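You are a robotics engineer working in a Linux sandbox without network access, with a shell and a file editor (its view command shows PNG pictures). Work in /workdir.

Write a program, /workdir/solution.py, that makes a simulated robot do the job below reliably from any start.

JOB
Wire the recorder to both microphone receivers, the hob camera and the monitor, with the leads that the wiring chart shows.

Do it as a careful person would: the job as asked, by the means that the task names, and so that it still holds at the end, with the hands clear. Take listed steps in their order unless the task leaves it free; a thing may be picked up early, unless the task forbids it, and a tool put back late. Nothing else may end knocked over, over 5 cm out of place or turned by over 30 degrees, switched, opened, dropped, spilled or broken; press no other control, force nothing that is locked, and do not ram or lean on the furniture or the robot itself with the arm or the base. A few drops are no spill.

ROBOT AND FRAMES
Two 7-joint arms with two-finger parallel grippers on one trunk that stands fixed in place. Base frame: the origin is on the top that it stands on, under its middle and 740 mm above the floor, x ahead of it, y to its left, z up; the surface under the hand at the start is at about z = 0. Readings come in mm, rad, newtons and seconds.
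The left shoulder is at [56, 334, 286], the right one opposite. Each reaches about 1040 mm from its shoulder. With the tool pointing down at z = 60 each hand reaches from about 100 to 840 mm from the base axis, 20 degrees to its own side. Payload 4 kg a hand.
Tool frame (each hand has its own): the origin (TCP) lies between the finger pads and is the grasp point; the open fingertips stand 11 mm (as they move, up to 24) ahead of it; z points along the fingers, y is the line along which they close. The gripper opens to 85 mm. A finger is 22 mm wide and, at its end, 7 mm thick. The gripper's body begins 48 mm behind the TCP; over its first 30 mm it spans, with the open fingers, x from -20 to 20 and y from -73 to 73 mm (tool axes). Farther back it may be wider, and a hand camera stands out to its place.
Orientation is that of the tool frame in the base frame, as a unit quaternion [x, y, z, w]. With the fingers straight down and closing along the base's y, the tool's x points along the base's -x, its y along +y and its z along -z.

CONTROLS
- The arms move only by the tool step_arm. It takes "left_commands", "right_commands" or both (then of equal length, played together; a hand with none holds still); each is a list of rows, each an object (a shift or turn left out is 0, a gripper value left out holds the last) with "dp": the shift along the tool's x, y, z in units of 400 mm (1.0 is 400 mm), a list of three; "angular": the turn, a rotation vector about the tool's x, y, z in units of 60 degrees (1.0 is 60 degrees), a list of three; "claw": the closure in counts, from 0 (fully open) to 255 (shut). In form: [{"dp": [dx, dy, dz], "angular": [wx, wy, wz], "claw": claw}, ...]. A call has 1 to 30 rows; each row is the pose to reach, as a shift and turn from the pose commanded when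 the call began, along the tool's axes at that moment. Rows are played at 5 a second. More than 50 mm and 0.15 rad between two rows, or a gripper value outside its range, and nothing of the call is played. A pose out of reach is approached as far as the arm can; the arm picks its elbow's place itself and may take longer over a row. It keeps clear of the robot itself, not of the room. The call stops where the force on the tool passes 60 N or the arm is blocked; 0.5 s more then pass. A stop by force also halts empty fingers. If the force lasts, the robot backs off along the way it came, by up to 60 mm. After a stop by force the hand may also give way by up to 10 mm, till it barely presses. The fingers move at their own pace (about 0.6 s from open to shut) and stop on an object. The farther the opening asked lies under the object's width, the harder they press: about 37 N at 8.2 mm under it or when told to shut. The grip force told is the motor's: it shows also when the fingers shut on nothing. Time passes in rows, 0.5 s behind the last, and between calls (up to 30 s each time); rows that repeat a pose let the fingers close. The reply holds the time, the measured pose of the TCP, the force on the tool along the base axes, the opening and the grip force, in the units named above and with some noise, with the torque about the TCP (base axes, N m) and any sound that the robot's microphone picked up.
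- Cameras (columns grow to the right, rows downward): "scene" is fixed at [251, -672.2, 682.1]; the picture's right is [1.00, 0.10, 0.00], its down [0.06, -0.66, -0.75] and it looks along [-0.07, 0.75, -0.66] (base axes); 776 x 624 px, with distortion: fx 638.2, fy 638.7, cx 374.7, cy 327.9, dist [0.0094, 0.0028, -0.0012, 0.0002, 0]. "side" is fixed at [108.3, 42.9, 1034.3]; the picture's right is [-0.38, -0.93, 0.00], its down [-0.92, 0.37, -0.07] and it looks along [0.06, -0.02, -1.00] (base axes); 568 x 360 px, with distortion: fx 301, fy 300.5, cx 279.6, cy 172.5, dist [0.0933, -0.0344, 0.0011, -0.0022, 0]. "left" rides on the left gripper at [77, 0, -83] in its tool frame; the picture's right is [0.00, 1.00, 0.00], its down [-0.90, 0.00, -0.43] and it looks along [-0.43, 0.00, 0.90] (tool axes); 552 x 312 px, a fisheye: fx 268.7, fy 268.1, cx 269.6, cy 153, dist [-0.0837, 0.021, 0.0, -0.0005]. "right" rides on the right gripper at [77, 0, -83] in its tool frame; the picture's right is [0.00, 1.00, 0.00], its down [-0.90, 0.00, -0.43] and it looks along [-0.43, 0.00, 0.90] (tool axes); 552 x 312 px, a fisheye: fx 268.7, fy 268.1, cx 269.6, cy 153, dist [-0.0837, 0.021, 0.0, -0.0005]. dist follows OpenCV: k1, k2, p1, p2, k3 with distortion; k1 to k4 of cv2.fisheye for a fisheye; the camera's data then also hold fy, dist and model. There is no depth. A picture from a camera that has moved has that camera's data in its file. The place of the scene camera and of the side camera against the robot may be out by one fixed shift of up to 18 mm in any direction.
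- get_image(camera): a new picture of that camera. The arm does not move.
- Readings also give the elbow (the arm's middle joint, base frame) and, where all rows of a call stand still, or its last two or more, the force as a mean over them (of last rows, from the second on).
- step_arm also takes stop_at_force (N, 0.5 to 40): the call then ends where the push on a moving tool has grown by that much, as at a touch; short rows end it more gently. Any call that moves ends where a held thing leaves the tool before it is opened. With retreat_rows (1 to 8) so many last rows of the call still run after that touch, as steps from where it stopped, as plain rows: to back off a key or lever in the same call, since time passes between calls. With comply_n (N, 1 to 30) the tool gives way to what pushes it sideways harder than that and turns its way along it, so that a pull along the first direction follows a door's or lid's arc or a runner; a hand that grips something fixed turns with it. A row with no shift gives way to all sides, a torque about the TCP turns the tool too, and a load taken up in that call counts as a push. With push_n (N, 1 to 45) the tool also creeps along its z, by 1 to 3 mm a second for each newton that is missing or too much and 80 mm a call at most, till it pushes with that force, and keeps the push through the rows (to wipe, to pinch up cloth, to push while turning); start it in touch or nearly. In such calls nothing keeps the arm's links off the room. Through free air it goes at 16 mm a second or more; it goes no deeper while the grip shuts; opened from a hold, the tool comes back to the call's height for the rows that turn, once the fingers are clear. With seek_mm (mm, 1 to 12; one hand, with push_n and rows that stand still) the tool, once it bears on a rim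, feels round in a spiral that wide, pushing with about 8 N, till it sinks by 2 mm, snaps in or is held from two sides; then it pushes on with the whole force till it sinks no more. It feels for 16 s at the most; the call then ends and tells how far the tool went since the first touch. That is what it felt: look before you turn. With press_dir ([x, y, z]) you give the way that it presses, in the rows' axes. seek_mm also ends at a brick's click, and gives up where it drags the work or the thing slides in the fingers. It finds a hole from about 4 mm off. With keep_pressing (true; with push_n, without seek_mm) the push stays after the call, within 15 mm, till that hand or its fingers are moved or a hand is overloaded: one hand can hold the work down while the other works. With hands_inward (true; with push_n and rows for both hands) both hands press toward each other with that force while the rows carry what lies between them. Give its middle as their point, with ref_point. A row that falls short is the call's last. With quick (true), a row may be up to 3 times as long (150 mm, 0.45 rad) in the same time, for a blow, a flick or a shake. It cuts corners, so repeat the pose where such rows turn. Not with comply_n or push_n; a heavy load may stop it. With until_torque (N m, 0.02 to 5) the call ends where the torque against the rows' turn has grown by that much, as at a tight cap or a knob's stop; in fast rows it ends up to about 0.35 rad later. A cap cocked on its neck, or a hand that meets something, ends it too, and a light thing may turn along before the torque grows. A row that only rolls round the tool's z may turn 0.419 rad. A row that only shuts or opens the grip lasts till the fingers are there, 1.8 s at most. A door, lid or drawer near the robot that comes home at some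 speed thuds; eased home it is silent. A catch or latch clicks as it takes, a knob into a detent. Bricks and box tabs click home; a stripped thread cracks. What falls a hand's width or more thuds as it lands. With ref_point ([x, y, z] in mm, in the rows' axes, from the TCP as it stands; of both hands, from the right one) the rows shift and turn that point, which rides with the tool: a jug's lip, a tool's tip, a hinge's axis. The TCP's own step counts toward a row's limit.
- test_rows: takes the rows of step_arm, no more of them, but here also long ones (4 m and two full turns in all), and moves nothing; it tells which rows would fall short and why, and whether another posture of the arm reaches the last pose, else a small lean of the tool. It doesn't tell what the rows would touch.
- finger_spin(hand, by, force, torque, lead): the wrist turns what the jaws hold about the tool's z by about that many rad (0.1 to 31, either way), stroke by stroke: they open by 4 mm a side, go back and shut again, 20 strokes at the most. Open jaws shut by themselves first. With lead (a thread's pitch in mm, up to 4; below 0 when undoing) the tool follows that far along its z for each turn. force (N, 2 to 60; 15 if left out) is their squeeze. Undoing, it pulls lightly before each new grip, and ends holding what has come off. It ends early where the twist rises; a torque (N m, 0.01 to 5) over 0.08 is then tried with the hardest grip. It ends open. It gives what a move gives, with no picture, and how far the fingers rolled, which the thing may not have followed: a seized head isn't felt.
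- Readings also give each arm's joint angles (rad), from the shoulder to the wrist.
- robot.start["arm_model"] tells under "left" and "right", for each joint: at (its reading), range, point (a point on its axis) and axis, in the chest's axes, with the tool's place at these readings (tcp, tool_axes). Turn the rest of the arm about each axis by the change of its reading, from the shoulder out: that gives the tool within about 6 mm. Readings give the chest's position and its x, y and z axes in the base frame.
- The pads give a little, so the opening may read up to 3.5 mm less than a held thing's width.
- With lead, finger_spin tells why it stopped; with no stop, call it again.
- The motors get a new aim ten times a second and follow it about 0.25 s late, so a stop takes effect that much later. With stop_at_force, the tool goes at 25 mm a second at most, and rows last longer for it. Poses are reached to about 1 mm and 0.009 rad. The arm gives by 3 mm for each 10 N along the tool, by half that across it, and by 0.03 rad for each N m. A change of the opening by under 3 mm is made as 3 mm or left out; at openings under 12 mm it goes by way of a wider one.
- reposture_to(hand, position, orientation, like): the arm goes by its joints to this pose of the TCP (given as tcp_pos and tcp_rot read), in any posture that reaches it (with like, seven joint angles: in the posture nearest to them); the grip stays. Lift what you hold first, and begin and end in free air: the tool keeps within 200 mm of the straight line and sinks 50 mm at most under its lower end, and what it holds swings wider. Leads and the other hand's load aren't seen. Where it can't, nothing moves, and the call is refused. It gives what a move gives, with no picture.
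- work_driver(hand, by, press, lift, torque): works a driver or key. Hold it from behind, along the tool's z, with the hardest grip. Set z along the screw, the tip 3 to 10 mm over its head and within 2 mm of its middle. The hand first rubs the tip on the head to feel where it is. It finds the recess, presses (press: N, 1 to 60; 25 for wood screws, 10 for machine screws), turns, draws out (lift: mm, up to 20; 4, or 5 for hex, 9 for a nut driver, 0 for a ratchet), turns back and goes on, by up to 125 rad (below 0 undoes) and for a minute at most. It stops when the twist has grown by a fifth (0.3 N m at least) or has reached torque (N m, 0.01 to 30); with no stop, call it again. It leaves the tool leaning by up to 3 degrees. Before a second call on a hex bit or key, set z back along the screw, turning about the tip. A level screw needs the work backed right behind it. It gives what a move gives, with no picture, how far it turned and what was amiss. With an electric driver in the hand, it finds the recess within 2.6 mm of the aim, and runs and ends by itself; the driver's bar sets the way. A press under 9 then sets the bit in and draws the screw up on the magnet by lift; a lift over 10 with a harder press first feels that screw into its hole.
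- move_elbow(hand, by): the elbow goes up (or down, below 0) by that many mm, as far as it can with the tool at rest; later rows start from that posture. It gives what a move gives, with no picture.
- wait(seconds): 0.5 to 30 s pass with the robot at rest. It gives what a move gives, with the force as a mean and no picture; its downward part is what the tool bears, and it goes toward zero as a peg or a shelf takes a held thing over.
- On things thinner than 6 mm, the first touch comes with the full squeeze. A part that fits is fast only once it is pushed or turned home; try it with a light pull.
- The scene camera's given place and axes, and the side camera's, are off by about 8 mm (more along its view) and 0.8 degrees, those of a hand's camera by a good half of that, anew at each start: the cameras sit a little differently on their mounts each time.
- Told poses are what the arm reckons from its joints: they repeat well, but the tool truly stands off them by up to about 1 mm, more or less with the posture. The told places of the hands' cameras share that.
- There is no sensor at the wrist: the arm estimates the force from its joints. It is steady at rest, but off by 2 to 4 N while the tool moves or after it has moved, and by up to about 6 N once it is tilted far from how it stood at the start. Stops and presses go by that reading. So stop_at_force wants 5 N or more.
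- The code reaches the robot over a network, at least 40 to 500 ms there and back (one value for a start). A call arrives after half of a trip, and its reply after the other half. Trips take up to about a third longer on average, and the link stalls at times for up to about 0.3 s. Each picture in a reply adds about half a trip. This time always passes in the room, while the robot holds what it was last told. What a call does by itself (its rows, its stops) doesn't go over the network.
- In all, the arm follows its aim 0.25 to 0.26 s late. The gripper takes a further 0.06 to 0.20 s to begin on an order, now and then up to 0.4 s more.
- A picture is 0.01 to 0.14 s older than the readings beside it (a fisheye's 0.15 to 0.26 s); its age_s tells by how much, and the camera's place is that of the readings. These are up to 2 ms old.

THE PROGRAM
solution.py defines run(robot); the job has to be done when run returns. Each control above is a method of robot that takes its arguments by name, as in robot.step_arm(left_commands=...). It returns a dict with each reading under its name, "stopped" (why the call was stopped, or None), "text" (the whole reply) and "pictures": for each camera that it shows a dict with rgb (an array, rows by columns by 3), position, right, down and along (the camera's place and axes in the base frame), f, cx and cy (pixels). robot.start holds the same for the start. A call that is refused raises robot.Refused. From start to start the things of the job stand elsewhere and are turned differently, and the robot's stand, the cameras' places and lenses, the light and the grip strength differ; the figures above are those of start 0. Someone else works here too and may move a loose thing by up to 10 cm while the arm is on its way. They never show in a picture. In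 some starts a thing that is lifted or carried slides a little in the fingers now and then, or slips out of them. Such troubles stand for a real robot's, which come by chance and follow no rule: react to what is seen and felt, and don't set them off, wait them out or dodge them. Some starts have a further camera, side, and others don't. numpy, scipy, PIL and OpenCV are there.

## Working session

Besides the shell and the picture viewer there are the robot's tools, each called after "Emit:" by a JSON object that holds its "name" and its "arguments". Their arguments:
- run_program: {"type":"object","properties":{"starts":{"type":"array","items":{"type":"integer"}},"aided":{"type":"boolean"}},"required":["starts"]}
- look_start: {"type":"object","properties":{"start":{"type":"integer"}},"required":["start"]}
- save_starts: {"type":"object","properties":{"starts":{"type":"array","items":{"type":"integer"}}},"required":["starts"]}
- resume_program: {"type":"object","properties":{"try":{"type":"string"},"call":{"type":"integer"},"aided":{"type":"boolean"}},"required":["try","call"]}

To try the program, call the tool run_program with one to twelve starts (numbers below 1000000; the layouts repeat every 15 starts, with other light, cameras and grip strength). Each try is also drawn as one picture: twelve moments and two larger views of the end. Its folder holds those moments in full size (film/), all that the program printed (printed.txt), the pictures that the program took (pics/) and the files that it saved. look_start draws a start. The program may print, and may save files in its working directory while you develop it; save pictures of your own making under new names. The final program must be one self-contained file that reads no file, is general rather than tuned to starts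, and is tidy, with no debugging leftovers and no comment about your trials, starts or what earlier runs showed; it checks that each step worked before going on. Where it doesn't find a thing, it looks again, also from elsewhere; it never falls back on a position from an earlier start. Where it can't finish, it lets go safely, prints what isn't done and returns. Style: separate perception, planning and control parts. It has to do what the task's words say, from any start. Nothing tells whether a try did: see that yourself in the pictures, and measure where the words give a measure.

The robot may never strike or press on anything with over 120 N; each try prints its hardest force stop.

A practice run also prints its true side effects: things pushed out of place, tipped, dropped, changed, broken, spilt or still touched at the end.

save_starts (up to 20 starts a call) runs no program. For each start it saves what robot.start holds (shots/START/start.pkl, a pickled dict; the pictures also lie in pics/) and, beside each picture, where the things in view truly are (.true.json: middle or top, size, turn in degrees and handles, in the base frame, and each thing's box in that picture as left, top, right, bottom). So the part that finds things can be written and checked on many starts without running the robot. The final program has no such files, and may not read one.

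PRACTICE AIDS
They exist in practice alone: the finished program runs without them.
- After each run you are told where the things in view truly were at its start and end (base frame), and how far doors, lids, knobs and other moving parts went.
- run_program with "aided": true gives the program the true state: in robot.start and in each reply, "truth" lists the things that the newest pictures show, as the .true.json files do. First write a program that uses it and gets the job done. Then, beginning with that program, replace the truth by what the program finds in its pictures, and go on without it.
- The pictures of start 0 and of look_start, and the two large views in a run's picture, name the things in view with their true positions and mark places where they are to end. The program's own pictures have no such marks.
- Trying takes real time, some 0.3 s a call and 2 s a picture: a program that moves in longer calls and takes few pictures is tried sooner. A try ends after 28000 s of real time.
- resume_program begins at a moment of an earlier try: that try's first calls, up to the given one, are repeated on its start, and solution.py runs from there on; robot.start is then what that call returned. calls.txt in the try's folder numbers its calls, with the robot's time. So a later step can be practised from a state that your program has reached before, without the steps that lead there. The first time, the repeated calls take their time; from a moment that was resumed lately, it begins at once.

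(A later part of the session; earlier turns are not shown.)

Emit:
{"name": "run_program", "arguments": {"starts": [462,463,464,477,478,479,486,488,491,500]}}

```text
start 462: the program ran to its end; ended at 965 s after 468 calls; force stops 0; side effects: none; picture: runs/040_start462/film.png
truly, at the start (base frame, mm): blue lead middle [280.0, 240.0, 3.0]; blue jack plug middle [258.0, 81.0, 8.0], turned 152.0 degrees; blue jack plug middle [215.0, 103.0, 8.0], turned 152.0 degrees; red lead middle [141.0, 96.0, 3.0]; red jack plug middle [256.0, -12.0, 8.0], turned -142.0 degrees; red jack plug middle [218.0, -42.0, 8.0], turned -142.0 degrees; yellow lead middle [292.0, -256.0, 3.0]; yellow video plug middle [298.0, -106.0, 6.0], turned 20.0 degrees; yellow video plug middle [253.0, -122.0, 6.0], turned 20.0 degrees; green lead middle [148.0, -242.0, 3.0]; green video plug middle [142.0, -95.0, 6.0], turned 12.0 degrees; green video plug middle [95.0, -105.0, 6.0], turned 12.0 degrees; wiring chart middle [604.0, 53.0, 178.0], turned -95.0 degrees
truly, at the end (base frame, mm): blue lead middle [269.0, 222.0, 18.0]; blue jack plug middle [313.0, 39.0, 42.0], turned -90.0 degrees; blue jack plug middle [313.0, 345.0, 42.0], turned -90.0 degrees; red lead middle [162.0, 159.0, 20.0]; red jack plug middle [313.0, 225.0, 42.0], turned -90.0 degrees; red jack plug middle [313.0, 87.0, 42.0], turned -90.0 degrees; yellow lead middle [194.0, -166.0, 21.0]; yellow video plug middle [303.0, -310.0, 42.0], turned -90.0 degrees; yellow video plug middle [302.0, -9.0, 42.0], turned -90.0 degrees; green lead middle [179.0, -145.0, 24.0]; green video plug middle [303.0, -185.0, 42.0], turned -90.0 degrees; green video plug middle [303.0, -57.0, 42.0],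 turned -90.0 degrees; press handle middle [380.0, 710.0, 12.0], turned -90.0 degrees
All four leads are plugged in at both ends.

start 463: the program ran to its end; ended at 806 s after 389 calls; force stops 0; side effects: none; picture: runs/040_start463/film.png
truly, at the start (base frame, mm): blue lead middle [202.0, 238.0, 5.0]; blue jack plug middle [256.0, 99.0, 7.0], turned -176.0 degrees; blue jack plug middle [206.0, 73.0, 7.0], turned -171.0 degrees; red lead middle [155.0, 249.0, 4.0]; red jack plug middle [110.0, 98.0, 7.0], turned 160.0 degrees; red jack plug middle [68.0, 118.0, 7.0], turned 154.0 degrees; yellow lead middle [262.0, -185.0, 3.0]; yellow video plug middle [261.0, -35.0, 6.0], turned 16.0 degrees; yellow video plug middle [215.0, -49.0, 6.0], turned 16.0 degrees; green lead middle [183.0, -171.0, 3.0]; green video plug middle [165.0, -24.0, 6.0], turned 17.0 degrees; green video plug middle [119.0, -38.0, 6.0], turned 17.0 degrees; wiring chart middle [575.0, -31.0, 178.0], turned -90.0 degrees
truly, at the end (base frame, mm): blue lead middle [220.0, 219.0, 25.0]; blue jack plug middle [313.0, 345.0, 42.0], turned -90.0 degrees; blue jack plug middle [313.0, 39.0, 42.0], turned -90.0 degrees; red lead middle [166.0, 182.0, 22.0]; red jack plug middle [313.0, 225.0, 42.0], turned -90.0 degrees; red jack plug middle [313.0, 87.0, 42.0], turned -90.0 degrees; yellow lead middle [211.0, -162.0, 25.0]; yellow video plug middle [302.0, -9.0, 42.0], turned -90.0 degrees; yellow video plug middle [302.0, -310.0, 42.0], turned -90.0 degrees; green lead middle [162.0, -126.0, 17.0]; green video plug middle [302.0, -185.0, 42.0], turned -90.0 degrees; green video plug middle [302.0, -57.0, 42.0], turned -90.0 degrees
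All four leads are plugged in at both ends.

start 464: the program ran to its end; ended at 930 s after 467 calls; force stops 0; side effects: none; picture: runs/040_start464/film.png
truly, at the start (base frame, mm): blue lead middle [285.0, 117.0, 4.0]; blue jack plug middle [290.0, -43.0, 8.0], turned 160.0 degrees; blue jack plug middle [245.0, -26.0, 8.0], turned 160.0 degrees; red lead middle [255.0, 255.0, 3.0]; red jack plug middle [275.0, 99.0, 8.0], turned 179.0 degrees; red jack plug middle [227.0, 100.0, 8.0], turned 179.0 degrees; yellow lead middle [243.0, -272.0, 3.0]; yellow video plug middle [291.0, -132.0, 6.0], turned -9.0 degrees; yellow video plug middle [244.0, -124.0, 6.0], turned -9.0 degrees; green lead middle [73.0, -162.0, 3.0]; green video plug middle [150.0, -36.0, 6.0], turned -22.0 degrees; green video plug middle [105.0, -18.0, 6.0], turned -22.0 degrees; wiring chart middle [618.0, 26.0, 178.0], turned -88.0 degrees
truly, at the end (base frame, mm): blue lead middle [230.0, 219.0, 26.0]; blue jack plug middle [313.0, 345.0, 42.0], turned -90.0 degrees; blue jack plug middle [313.0, 39.0, 42.0], turned -91.0 degrees; red lead middle [190.0, 215.0, 19.0]; red jack plug middle [313.0, 225.0, 42.0], turned -90.0 degrees; red jack plug middle [313.0, 87.0, 42.0], turned -90.0 degrees; yellow lead middle [181.0, -163.0, 18.0]; yellow video plug middle [302.0, -309.0, 42.0], turned -92.0 degrees; yellow video plug middle [302.0, -9.0, 42.0], turned -90.0 degrees; green lead middle [161.0, -118.0, 19.0]; green video plug middle [302.0, -185.0, 41.0], turned -90.0 degrees; green video plug middle [302.0, -57.0, 43.0], turned -90.0 degrees; press handle middle [380.0, 710.0, 12.0], turned -90.0 degrees; press spindle middle [380.0, 870.0,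 56.0], turned -90.0 degrees
No look with the right hand: no free way for the right arm.
All four leads are plugged in at both ends.

start 477: the program ran to its end; ended at 971 s after 418 calls; force stops 0; side effects: none; picture: runs/040_start477/film.png
truly, at the start (base frame, mm): blue lead middle [280.0, 240.0, 3.0]; blue jack plug middle [258.0, 81.0, 8.0], turned 152.0 degrees; blue jack plug middle [215.0, 103.0, 8.0], turned 152.0 degrees; red lead middle [141.0, 96.0, 3.0]; red jack plug middle [256.0, -12.0, 8.0], turned -142.0 degrees; red jack plug middle [218.0, -42.0, 8.0], turned -142.0 degrees; yellow lead middle [292.0, -256.0, 3.0]; yellow video plug middle [298.0, -106.0, 6.0], turned 20.0 degrees; yellow video plug middle [253.0, -122.0, 6.0], turned 20.0 degrees; green lead middle [148.0, -242.0, 3.0]; green video plug middle [142.0, -95.0, 6.0], turned 12.0 degrees; green video plug middle [95.0, -105.0, 6.0], turned 12.0 degrees; wiring chart middle [604.0, 53.0, 178.0], turned -95.0 degrees
truly, at the end (base frame, mm): blue lead middle [183.0, 188.0, 20.0]; blue jack plug middle [313.0, 345.0, 42.0], turned -90.0 degrees; blue jack plug middle [313.0, 39.0, 42.0], turned -90.0 degrees; red lead middle [162.0, 158.0, 20.0]; red jack plug middle [313.0, 225.0, 42.0], turned -90.0 degrees; red jack plug middle [313.0, 87.0, 42.0], turned -90.0 degrees; yellow lead middle [197.0, -166.0, 24.0]; yellow video plug middle [303.0, -310.0, 42.0], turned -90.0 degrees; yellow video plug middle [302.0, -9.0, 42.0], turned -89.0 degrees; green lead middle [183.0, -152.0, 24.0]; green video plug middle [303.0, -185.0, 42.0], turned -90.0 degrees; green video plug middle [302.0, -57.0, 42.0], turned -89.0 degrees; press handle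 middle [380.0, 710.0, 12.0], turned -90.0 degrees
All four leads are plugged in at both ends.

start 478: the program ran to its end; ended at 1364 s after 582 calls; force stops 0; side effects: none; picture: runs/040_start478/film.png
truly, at the start (base frame, mm): blue lead middle [202.0, 238.0, 5.0]; blue jack plug middle [256.0, 99.0, 7.0], turned -176.0 degrees; blue jack plug middle [206.0, 73.0, 7.0], turned -171.0 degrees; red lead middle [155.0, 249.0, 4.0]; red jack plug middle [110.0, 98.0, 7.0], turned 160.0 degrees; red jack plug middle [68.0, 118.0, 7.0], turned 154.0 degrees; yellow lead middle [262.0, -185.0, 3.0]; yellow video plug middle [261.0, -35.0, 6.0], turned 16.0 degrees; yellow video plug middle [215.0, -49.0, 6.0], turned 16.0 degrees; green lead middle [184.0, -171.0, 3.0]; green video plug middle [165.0, -24.0, 6.0], turned 17.0 degrees; green video plug middle [119.0, -38.0, 6.0], turned 17.0 degrees; wiring chart middle [575.0, -31.0, 178.0], turned -90.0 degrees
truly, at the end (base frame, mm): blue lead middle [218.0, 218.0, 25.0]; blue jack plug middle [313.0, 345.0, 42.0], turned -90.0 degrees; blue jack plug middle [313.0, 39.0, 42.0], turned -90.0 degrees; red lead middle [166.0, 182.0, 22.0]; red jack plug middle [313.0, 225.0, 42.0], turned -90.0 degrees; red jack plug middle [313.0, 87.0, 42.0], turned -90.0 degrees; yellow lead middle [228.0, -189.0, 27.0]; yellow video plug middle [302.0, -9.0, 42.0], turned -88.0 degrees; yellow video plug middle [302.0, -309.0, 43.0], turned -93.0 degrees; green lead middle [161.0, -122.0, 18.0]; green video plug middle [302.0, -185.0, 41.0], turned -90.0 degrees; green video plug middle [303.0, -57.0, 42.0], turned -90.0 degrees; press handle middle [380.0, 710.0, 12.0], turned -90.0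 degrees; press spindle middle [380.0, 870.0, 56.0], turned -90.0 degrees
The green lead: the plug did not go home.
The green lead: the plug did not go home.
The green lead: the fingers met something 5 mm too early.
All four leads are plugged in at both ends.

start 479: the program ran to its end; ended at 1607 s after 729 calls; force stops 0; side effects: none; picture: runs/040_start479/film.png
truly, at the start (base frame, mm): blue lead middle [285.0, 117.0, 4.0]; blue jack plug middle [290.0, -43.0, 8.0], turned 160.0 degrees; blue jack plug middle [245.0, -26.0, 8.0], turned 160.0 degrees; red lead middle [255.0, 255.0, 3.0]; red jack plug middle [275.0, 99.0, 8.0], turned 179.0 degrees; red jack plug middle [227.0, 100.0, 8.0], turned 179.0 degrees; yellow lead middle [243.0, -272.0, 3.0]; yellow video plug middle [291.0, -132.0, 6.0], turned -9.0 degrees; yellow video plug middle [244.0, -124.0, 6.0], turned -9.0 degrees; green lead middle [73.0, -162.0, 3.0]; green video plug middle [150.0, -36.0, 6.0], turned -22.0 degrees; green video plug middle [105.0, -18.0, 6.0], turned -22.0 degrees; wiring chart middle [618.0, 26.0, 178.0], turned -88.0 degrees
truly, at the end (base frame, mm): blue lead middle [193.0, 196.0, 28.0]; blue jack plug middle [313.0, 345.0, 42.0], turned 91.0 degrees; blue jack plug middle [313.0, 39.0, 42.0], turned -90.0 degrees; red lead middle [255.0, 250.0, 44.0]; red jack plug middle [313.0, 225.0, 42.0], turned -91.0 degrees; red jack plug middle [313.0, 87.0, 42.0], turned -91.0 degrees; yellow lead middle [181.0, -163.0, 19.0]; yellow video plug middle [302.0, -309.0, 42.0], turned -91.0 degrees; yellow video plug middle [302.0, -9.0, 43.0], turned -90.0 degrees; green lead middle [161.0, -117.0, 20.0]; green video plug middle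 [303.0, -185.0, 42.0], turned -90.0 degrees; green video plug middle [302.0, -57.0, 42.0], turned -90.0 degrees; press handle middle [380.0, 710.0, 12.0], turned -90.0 degrees; press spindle middle [380.0, 870.0, 56.0], turned -90.0 degrees
The blue lead: the plug has shifted in the fingers.
All four leads are plugged in at both ends.

start 486: the program ran to its end; ended at 2409 s after 1010 calls; force stops 0; side effects: none; picture: runs/040_start486/film.png
truly, at the start (base frame, mm): blue lead middle [287.0, 547.0, 3.0]; blue jack plug middle [283.0, 387.0, 8.0], turned 162.0 degrees; blue jack plug middle [237.0, 402.0, 8.0], turned 162.0 degrees; red lead middle [102.0, 593.0, 3.0]; red jack plug middle [115.0, 436.0, 8.0], turned 176.0 degrees; red jack plug middle [67.0, 440.0, 8.0], turned 176.0 degrees; yellow lead middle [312.0, 138.0, 34.0]; yellow video plug middle [289.0, 271.0, 6.0], turned 21.0 degrees; yellow video plug middle [244.0, 254.0, 6.0], turned 21.0 degrees; green lead middle [172.0, 43.0, 3.0]; green video plug middle [168.0, 191.0, 6.0], turned 11.0 degrees; green video plug middle [121.0, 181.0, 6.0], turned 11.0 degrees; wiring chart middle [594.0, 253.0, 178.0], turned -101.0 degrees
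truly, at the end (base frame, mm): blue lead middle [209.0, 491.0, 23.0]; blue jack plug middle [313.0, 645.0, 42.0], turned 90.0 degrees; blue jack plug middle [313.0, 339.0, 42.0], turned 90.0 degrees; red lead middle [161.0, 458.0, 21.0]; red jack plug middle [313.0, 525.0, 42.0], turned -90.0 degrees; red jack plug middle [313.0, 387.0, 42.0], turned -90.0 degrees; yellow lead middle [276.0, 117.0, 32.0]; yellow video plug middle [302.0, -10.0, 42.0], turned -89.0 degrees; yellow video plug middle [302.0, 291.0, 42.0], turned -90.0 degrees; green lead middle [160.0, 184.0, 22.0]; green video plug middle [301.0, 118.0, 44.0], turned -97.0 degrees; green video plug middle [302.0, 243.0, 42.0], turned -89.0 degrees
The blue lead: something lies in the place that was to be free.
All four leads are plugged in at both ends.

start 488: the program ran to its end; ended at 1318 s after 661 calls; force stops 0; side effects: none; picture: runs/040_start488/film.png
truly, at the start (base frame, mm): blue lead middle [154.0, 580.0, 7.0]; blue jack plug middle [237.0, 446.0, 7.0], turned 33.0 degrees; blue jack plug middle [194.0, 435.0, 8.0], turned 12.0 degrees; red lead middle [120.0, 591.0, 4.0]; red jack plug middle [143.0, 438.0, 7.0], turned -178.0 degrees; red jack plug middle [94.0, 433.0, 7.0], turned -178.0 degrees; yellow lead middle [276.0, 44.0, 3.0]; yellow video plug middle [256.0, 193.0, 6.0], turned 27.0 degrees; yellow video plug middle [213.0, 171.0, 6.0], turned 27.0 degrees; green lead middle [112.0, 178.0, 3.0]; green video plug middle [211.0, 287.0, 6.0], turned -33.0 degrees; green video plug middle [171.0, 313.0, 6.0], turned -33.0 degrees; wiring chart middle [604.0, 220.0, 178.0], turned -96.0 degrees
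truly, at the end (base frame, mm): blue lead middle [195.0, 491.0, 29.0]; blue jack plug middle [313.0, 645.0, 42.0], turned 90.0 degrees; blue jack plug middle [313.0, 339.0, 42.0], turned -121.0 degrees; red lead middle [162.0, 461.0, 21.0]; red jack plug middle [313.0, 525.0, 42.0], turned -90.0 degrees; red jack plug middle [313.0, 387.0, 42.0], turned -90.0 degrees; yellow lead middle [181.0, 146.0, 20.0]; yellow video plug middle [302.0, -10.0, 42.0], turned -90.0 degrees; yellow video plug middle [302.0, 291.0, 42.0], turned -90.0 degrees; green lead middle [161.0, 176.0, 21.0]; green video plug middle [302.0, 115.0, 42.0], turned -90.0 degrees; green video plug middle [302.0, 243.0, 43.0], turned -90.0 degrees
The blue lead: reposture_to was refused: it found no way there; nothing moved.
The blue lead: reposture_to was refused: it found no way there; nothing moved.
The blue lead: reposture_to was refused: it found no way there; nothing moved.
The blue lead: reposture_to was refused: it found no way there; nothing moved.
The blue lead: reposture_to was refused: it found no way there; nothing moved.
The blue lead: reposture_to was refused: it found no way there; nothing moved.
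The blue lead: reposture_to was refused: it found no way there; nothing moved.
All four leads are plugged in at both ends.

start 491: the program ran to its end; ended at 1242 s after 545 calls; force stops 0; side effects: none; picture: runs/040_start491/film.png
truly, at the start (base frame, mm): blue lead middle [210.0, 534.0, 3.0]; blue jack plug middle [297.0, 404.0, 8.0], turned -158.0 degrees; blue jack plug middle [254.0, 381.0, 8.0], turned -154.0 degrees; red lead middle [176.0, 641.0, 4.0]; red jack plug middle [155.0, 483.0, 8.0], turned 166.0 degrees; red jack plug middle [108.0, 500.0, 8.0], turned 166.0 degrees; yellow lead middle [187.0, 156.0, 3.0]; yellow video plug middle [197.0, 292.0, 6.0], turned -12.0 degrees; yellow video plug middle [150.0, 302.0, 6.0], turned -12.0 degrees; green lead middle [95.0, -4.0, 3.0]; green video plug middle [154.0, 131.0, 6.0], turned -14.0 degrees; green video plug middle [108.0, 142.0, 6.0], turned -14.0 degrees; wiring chart middle [602.0, 414.0, 178.0], turned -93.0 degrees
truly, at the end (base frame, mm): blue lead middle [183.0, 490.0, 20.0]; blue jack plug middle [313.0, 645.0, 42.0], turned -90.0 degrees; blue jack plug middle [313.0, 339.0, 42.0], turned -90.0 degrees; red lead middle [163.0, 468.0, 20.0]; red jack plug middle [313.0, 525.0, 42.0], turned -90.0 degrees; red jack plug middle [313.0, 387.0, 42.0], turned -90.0 degrees; yellow lead middle [182.0, 133.0, 24.0]; yellow video plug middle [302.0, -10.0, 42.0], turned -90.0 degrees; yellow video plug middle [302.0, 291.0, 42.0], turned -90.0 degrees; green lead middle [162.0, 166.0, 18.0]; green video plug middle [302.0, 115.0, 42.0], turned -90.0 degrees; green video plug middle [302.0, 243.0, 42.0], turned -90.0 degrees
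All four leads are plugged in at both ends.

start 500: the program ran to its end; ended at 938 s after 456 calls; force stops 0; side effects: none; picture: runs/040_start500/film.png
truly, at the start (base frame, mm): blue lead middle [294.0, 595.0, 3.0]; blue jack plug middle [293.0, 435.0, 8.0], turned 154.0 degrees; blue jack plug middle [250.0, 456.0, 8.0], turned 154.0 degrees; red lead middle [61.0, 622.0, 3.0]; red jack plug middle [134.0, 482.0, 8.0], turned -161.0 degrees; red jack plug middle [89.0, 467.0, 8.0], turned -161.0 degrees; yellow lead middle [220.0, 170.0, 3.0]; yellow video plug middle [230.0, 317.0, 6.0], turned 6.0 degrees; yellow video plug middle [182.0, 312.0, 6.0], turned 6.0 degrees; green lead middle [117.0, 90.0, 3.0]; green video plug middle [120.0, 237.0, 6.0], turned 9.0 degrees; green video plug middle [72.0, 230.0, 6.0], turned 9.0 degrees; wiring chart middle [605.0, 251.0, 178.0], turned -72.0 degrees
truly, at the end (base frame, mm): blue lead middle [185.0, 482.0, 22.0]; blue jack plug middle [313.0, 645.0, 42.0], turned -90.0 degrees; blue jack plug middle [313.0, 339.0, 42.0], turned -90.0 degrees; red lead middle [163.0, 466.0, 19.0]; red jack plug middle [313.0, 525.0, 42.0], turned -90.0 degrees; red jack plug middle [313.0, 387.0, 42.0], turned -90.0 degrees; yellow lead middle [183.0, 130.0, 21.0]; yellow video plug middle [302.0, -10.0, 42.0], turned -90.0 degrees; yellow video plug middle [302.0, 290.0, 42.0], turned -88.0 degrees; green lead middle [160.0, 181.0, 22.0]; green video plug middle [302.0, 115.0, 42.0], turned -90.0 degrees; green video plug middle [302.0, 243.0, 42.0], turned -90.0 degrees
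All four leads are plugged in at both ends.
```

View /workdir/runs/040_start486/film.png

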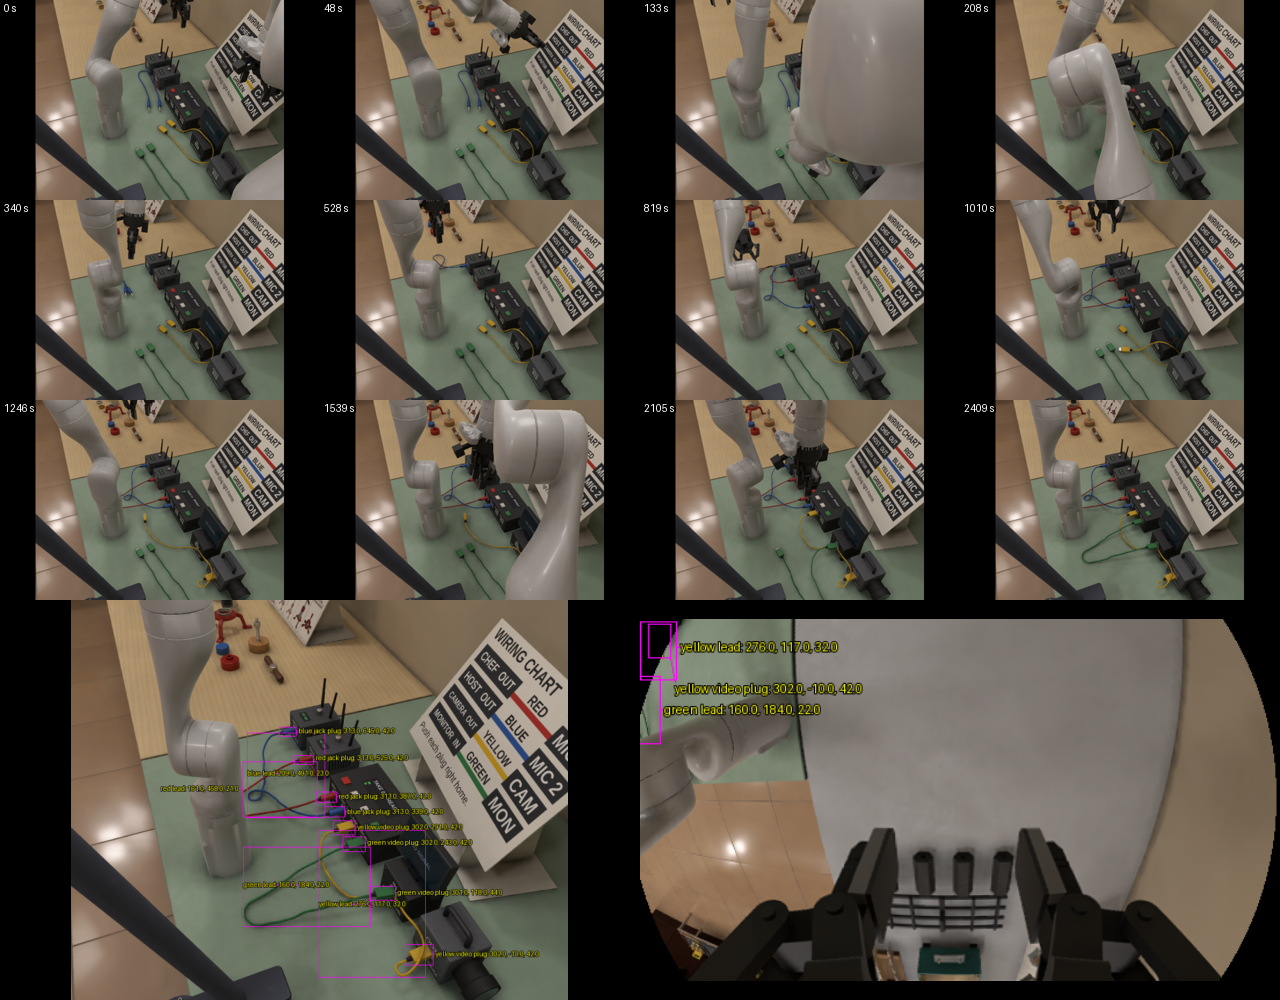

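View /workdir/runs/040_start488/film.png

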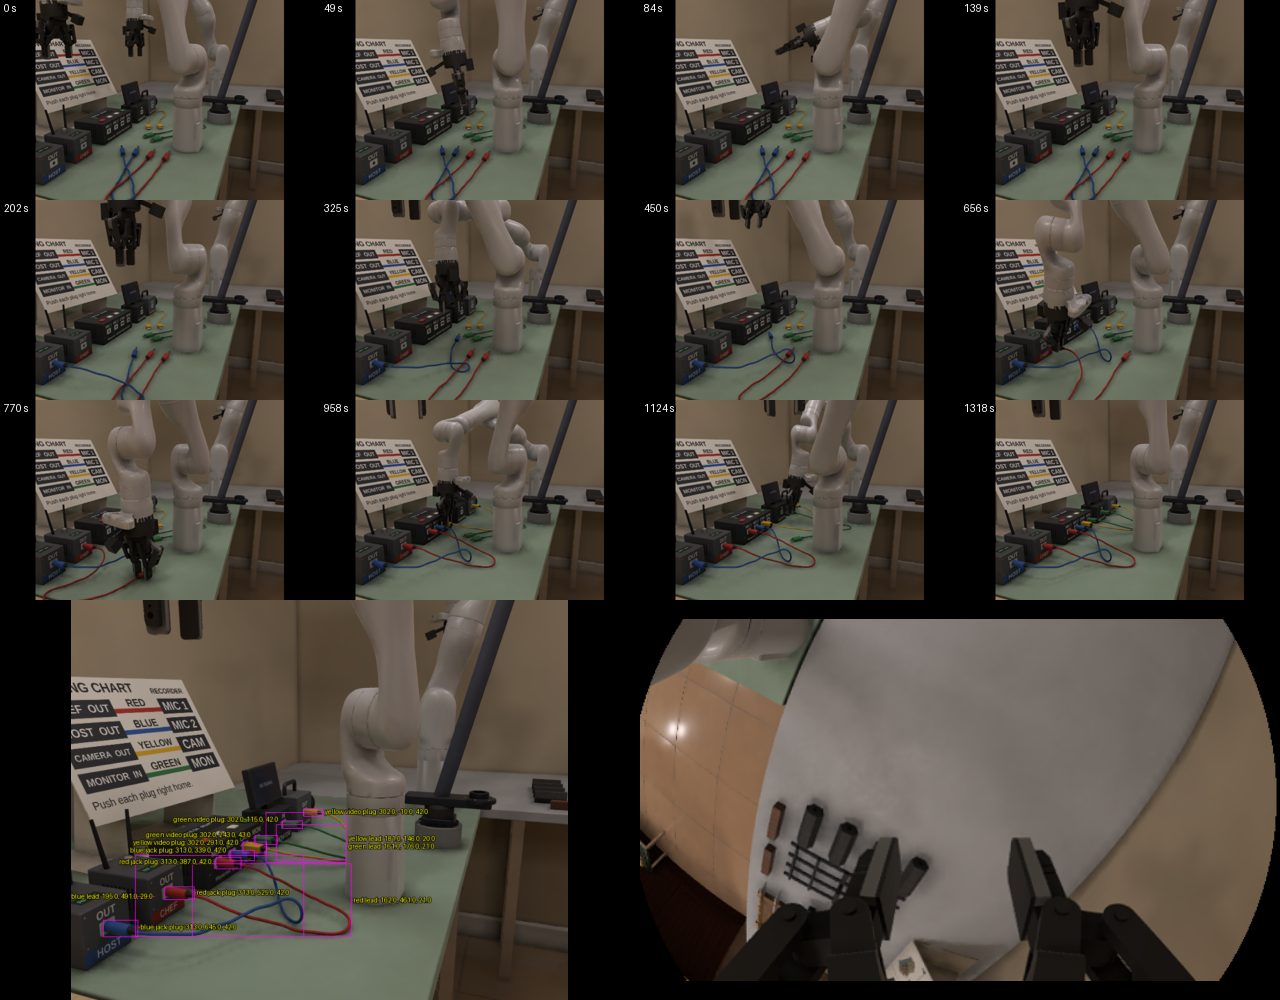

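```bash
cd /workdir && ls runs/040_start486 runs/040_start486/film && ls runs/040_start486/pics | tail -20 && ls runs/040_start488/pics | tail -20
```

```text
runs/040_start486:
calls.txt
film
film.png
pics
printed.txt
solution.py

runs/040_start486/film:
00_0s.png
01_48s.png
02_133s.png
03_208s.png
04_340s.png
05_528s.png
06_819s.png
07_1010s.png
08_1246s.png
09_1539s.png
10_2105s.png
11_2409s.png
924_left.json
924_left.png
933_left.json
933_left.png
944_left.json
944_left.png
948_left.json
948_left.png
953_left.json
953_left.png
963_right.json
963_right.png
972_right.json
972_right.png
983_right.json
983_right.png
987_right.json
987_right.png
992_right.json
992_right.png
644_left.json
644_left.png
648_left.json
648_left.png
667_left.json
667_left.png
674_left.json
674_left.png
683_right.json
683_right.png
692_right.json
692_right.png
703_right.json
703_right.png
707_right.json
707_right.png
712_right.json
712_right.png
721_left.json
721_left.png
```

```bash
cd /workdir && ls runs/040_start486/pics/*.png | sed 's/.*\///' | sort -n | tail -32 | tr '\n' ' '; echo; ls runs/040_start488/pics/*.png | sed 's/.*\///' | sort -n | tail -16 | tr '\n' ' '; echo; cat tmp/mm.py; tail -30 runs/040_start486/calls.txt | cut -c1-160
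```

```text
794_left.png 802_right.png 824_right.png 832_left.png 840_right.png 859_right.png 867_left.png 876_right.png 885_right.png 900_right.png 909_left.png 917_left.png 924_left.png 933_left.png 944_left.png 948_left.png 953_left.png 963_right.png 972_right.png 983_right.png 987_right.png 992_right.png 1005_left.png 1012_left.png 1022_left.png 1039_left.png 1046_left.png 1051_left.png 1058_left.png 1065_left.png 1069_left.png 1077_left.png 
597_left.png 602_left.png 611_right.png 621_right.png 632_right.png 636_right.png 644_left.png 648_left.png 667_left.png 674_left.png 683_right.png 692_right.png 703_right.png 707_right.png 712_right.png 721_left.png 
import sys
from PIL import Image
out=sys.argv[1]; cols=int(sys.argv[2]); s=float(sys.argv[3])
ims=[Image.open(f).convert('RGB') for f in sys.argv[4:]]
w,h=ims[0].size
W,H=int(w*s),int(h*s)
o=Image.new('RGB',(cols*W,-(-len(ims)//cols)*H))
for i,m in enumerate(ims): o.paste(m.resize((W,H),Image.LANCZOS),((i%cols)*W,(i//cols)*H))
o.save(out)
981 2342.4 s reposture_to
982 2345.5 s reposture_to
983 2348.3 s reposture_to
984 2351.6 s reposture_to
985 2353.0 s wait
986 2353.3 s get_image
987 2355.9 s reposture_to
988 2358.0 s reposture_to
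989 2360.6 s reposture_to
990 2363.4 s reposture_to
991 2365.9 s reposture_to
992 2367.3 s wait
993 2367.7 s get_image
994 2370.4 s reposture_to
995 2372.9 s reposture_to
996 2374.2 s wait
997 2374.6 s get_image
998 2380.1 s reposture_to
999 2383.0 s reposture_to
1000 2386.0 s reposture_to
1001 2388.3 s reposture_to
1002 2391.4 s reposture_to
1003 2393.9 s reposture_to
1004 2395.2 s wait
1005 2395.6 s get_image
1006 2397.7 s reposture_to
1007 2400.2 s reposture_to
1008 2403.3 s reposture_to
1009 2406.0 s reposture_to
1010 2408.4 s reposture_to
```

```bash
cd /workdir && grep -n -i "refus" runs/040_start488/calls.txt | head -20 | cut -c1-260; grep -n "Refused" solution.py
```

```text
1771:        except self.robot.Refused as refusal:
```

```bash
cd /workdir && P=runs/040_start486/pics && python3 tmp/mm.py tmp/v486.png 3 0.85 $P/1005_left.png $P/1012_left.png $P/1022_left.png $P/1039_left.png $P/1046_left.png $P/1051_left.png $P/1058_left.png $P/1065_left.png $P/1069_left.png $P/1077_left.png $P/992_right.png $P/987_right.png && P=runs/040_start488/pics && python3 tmp/mm.py tmp/v488.png 3 0.85 $P/667_left.png $P/674_left.png $P/683_right.png $P/692_right.png $P/703_right.png $P/707_right.png $P/712_right.png $P/721_left.png $P/648_left.png
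```

```text
(no output)
```

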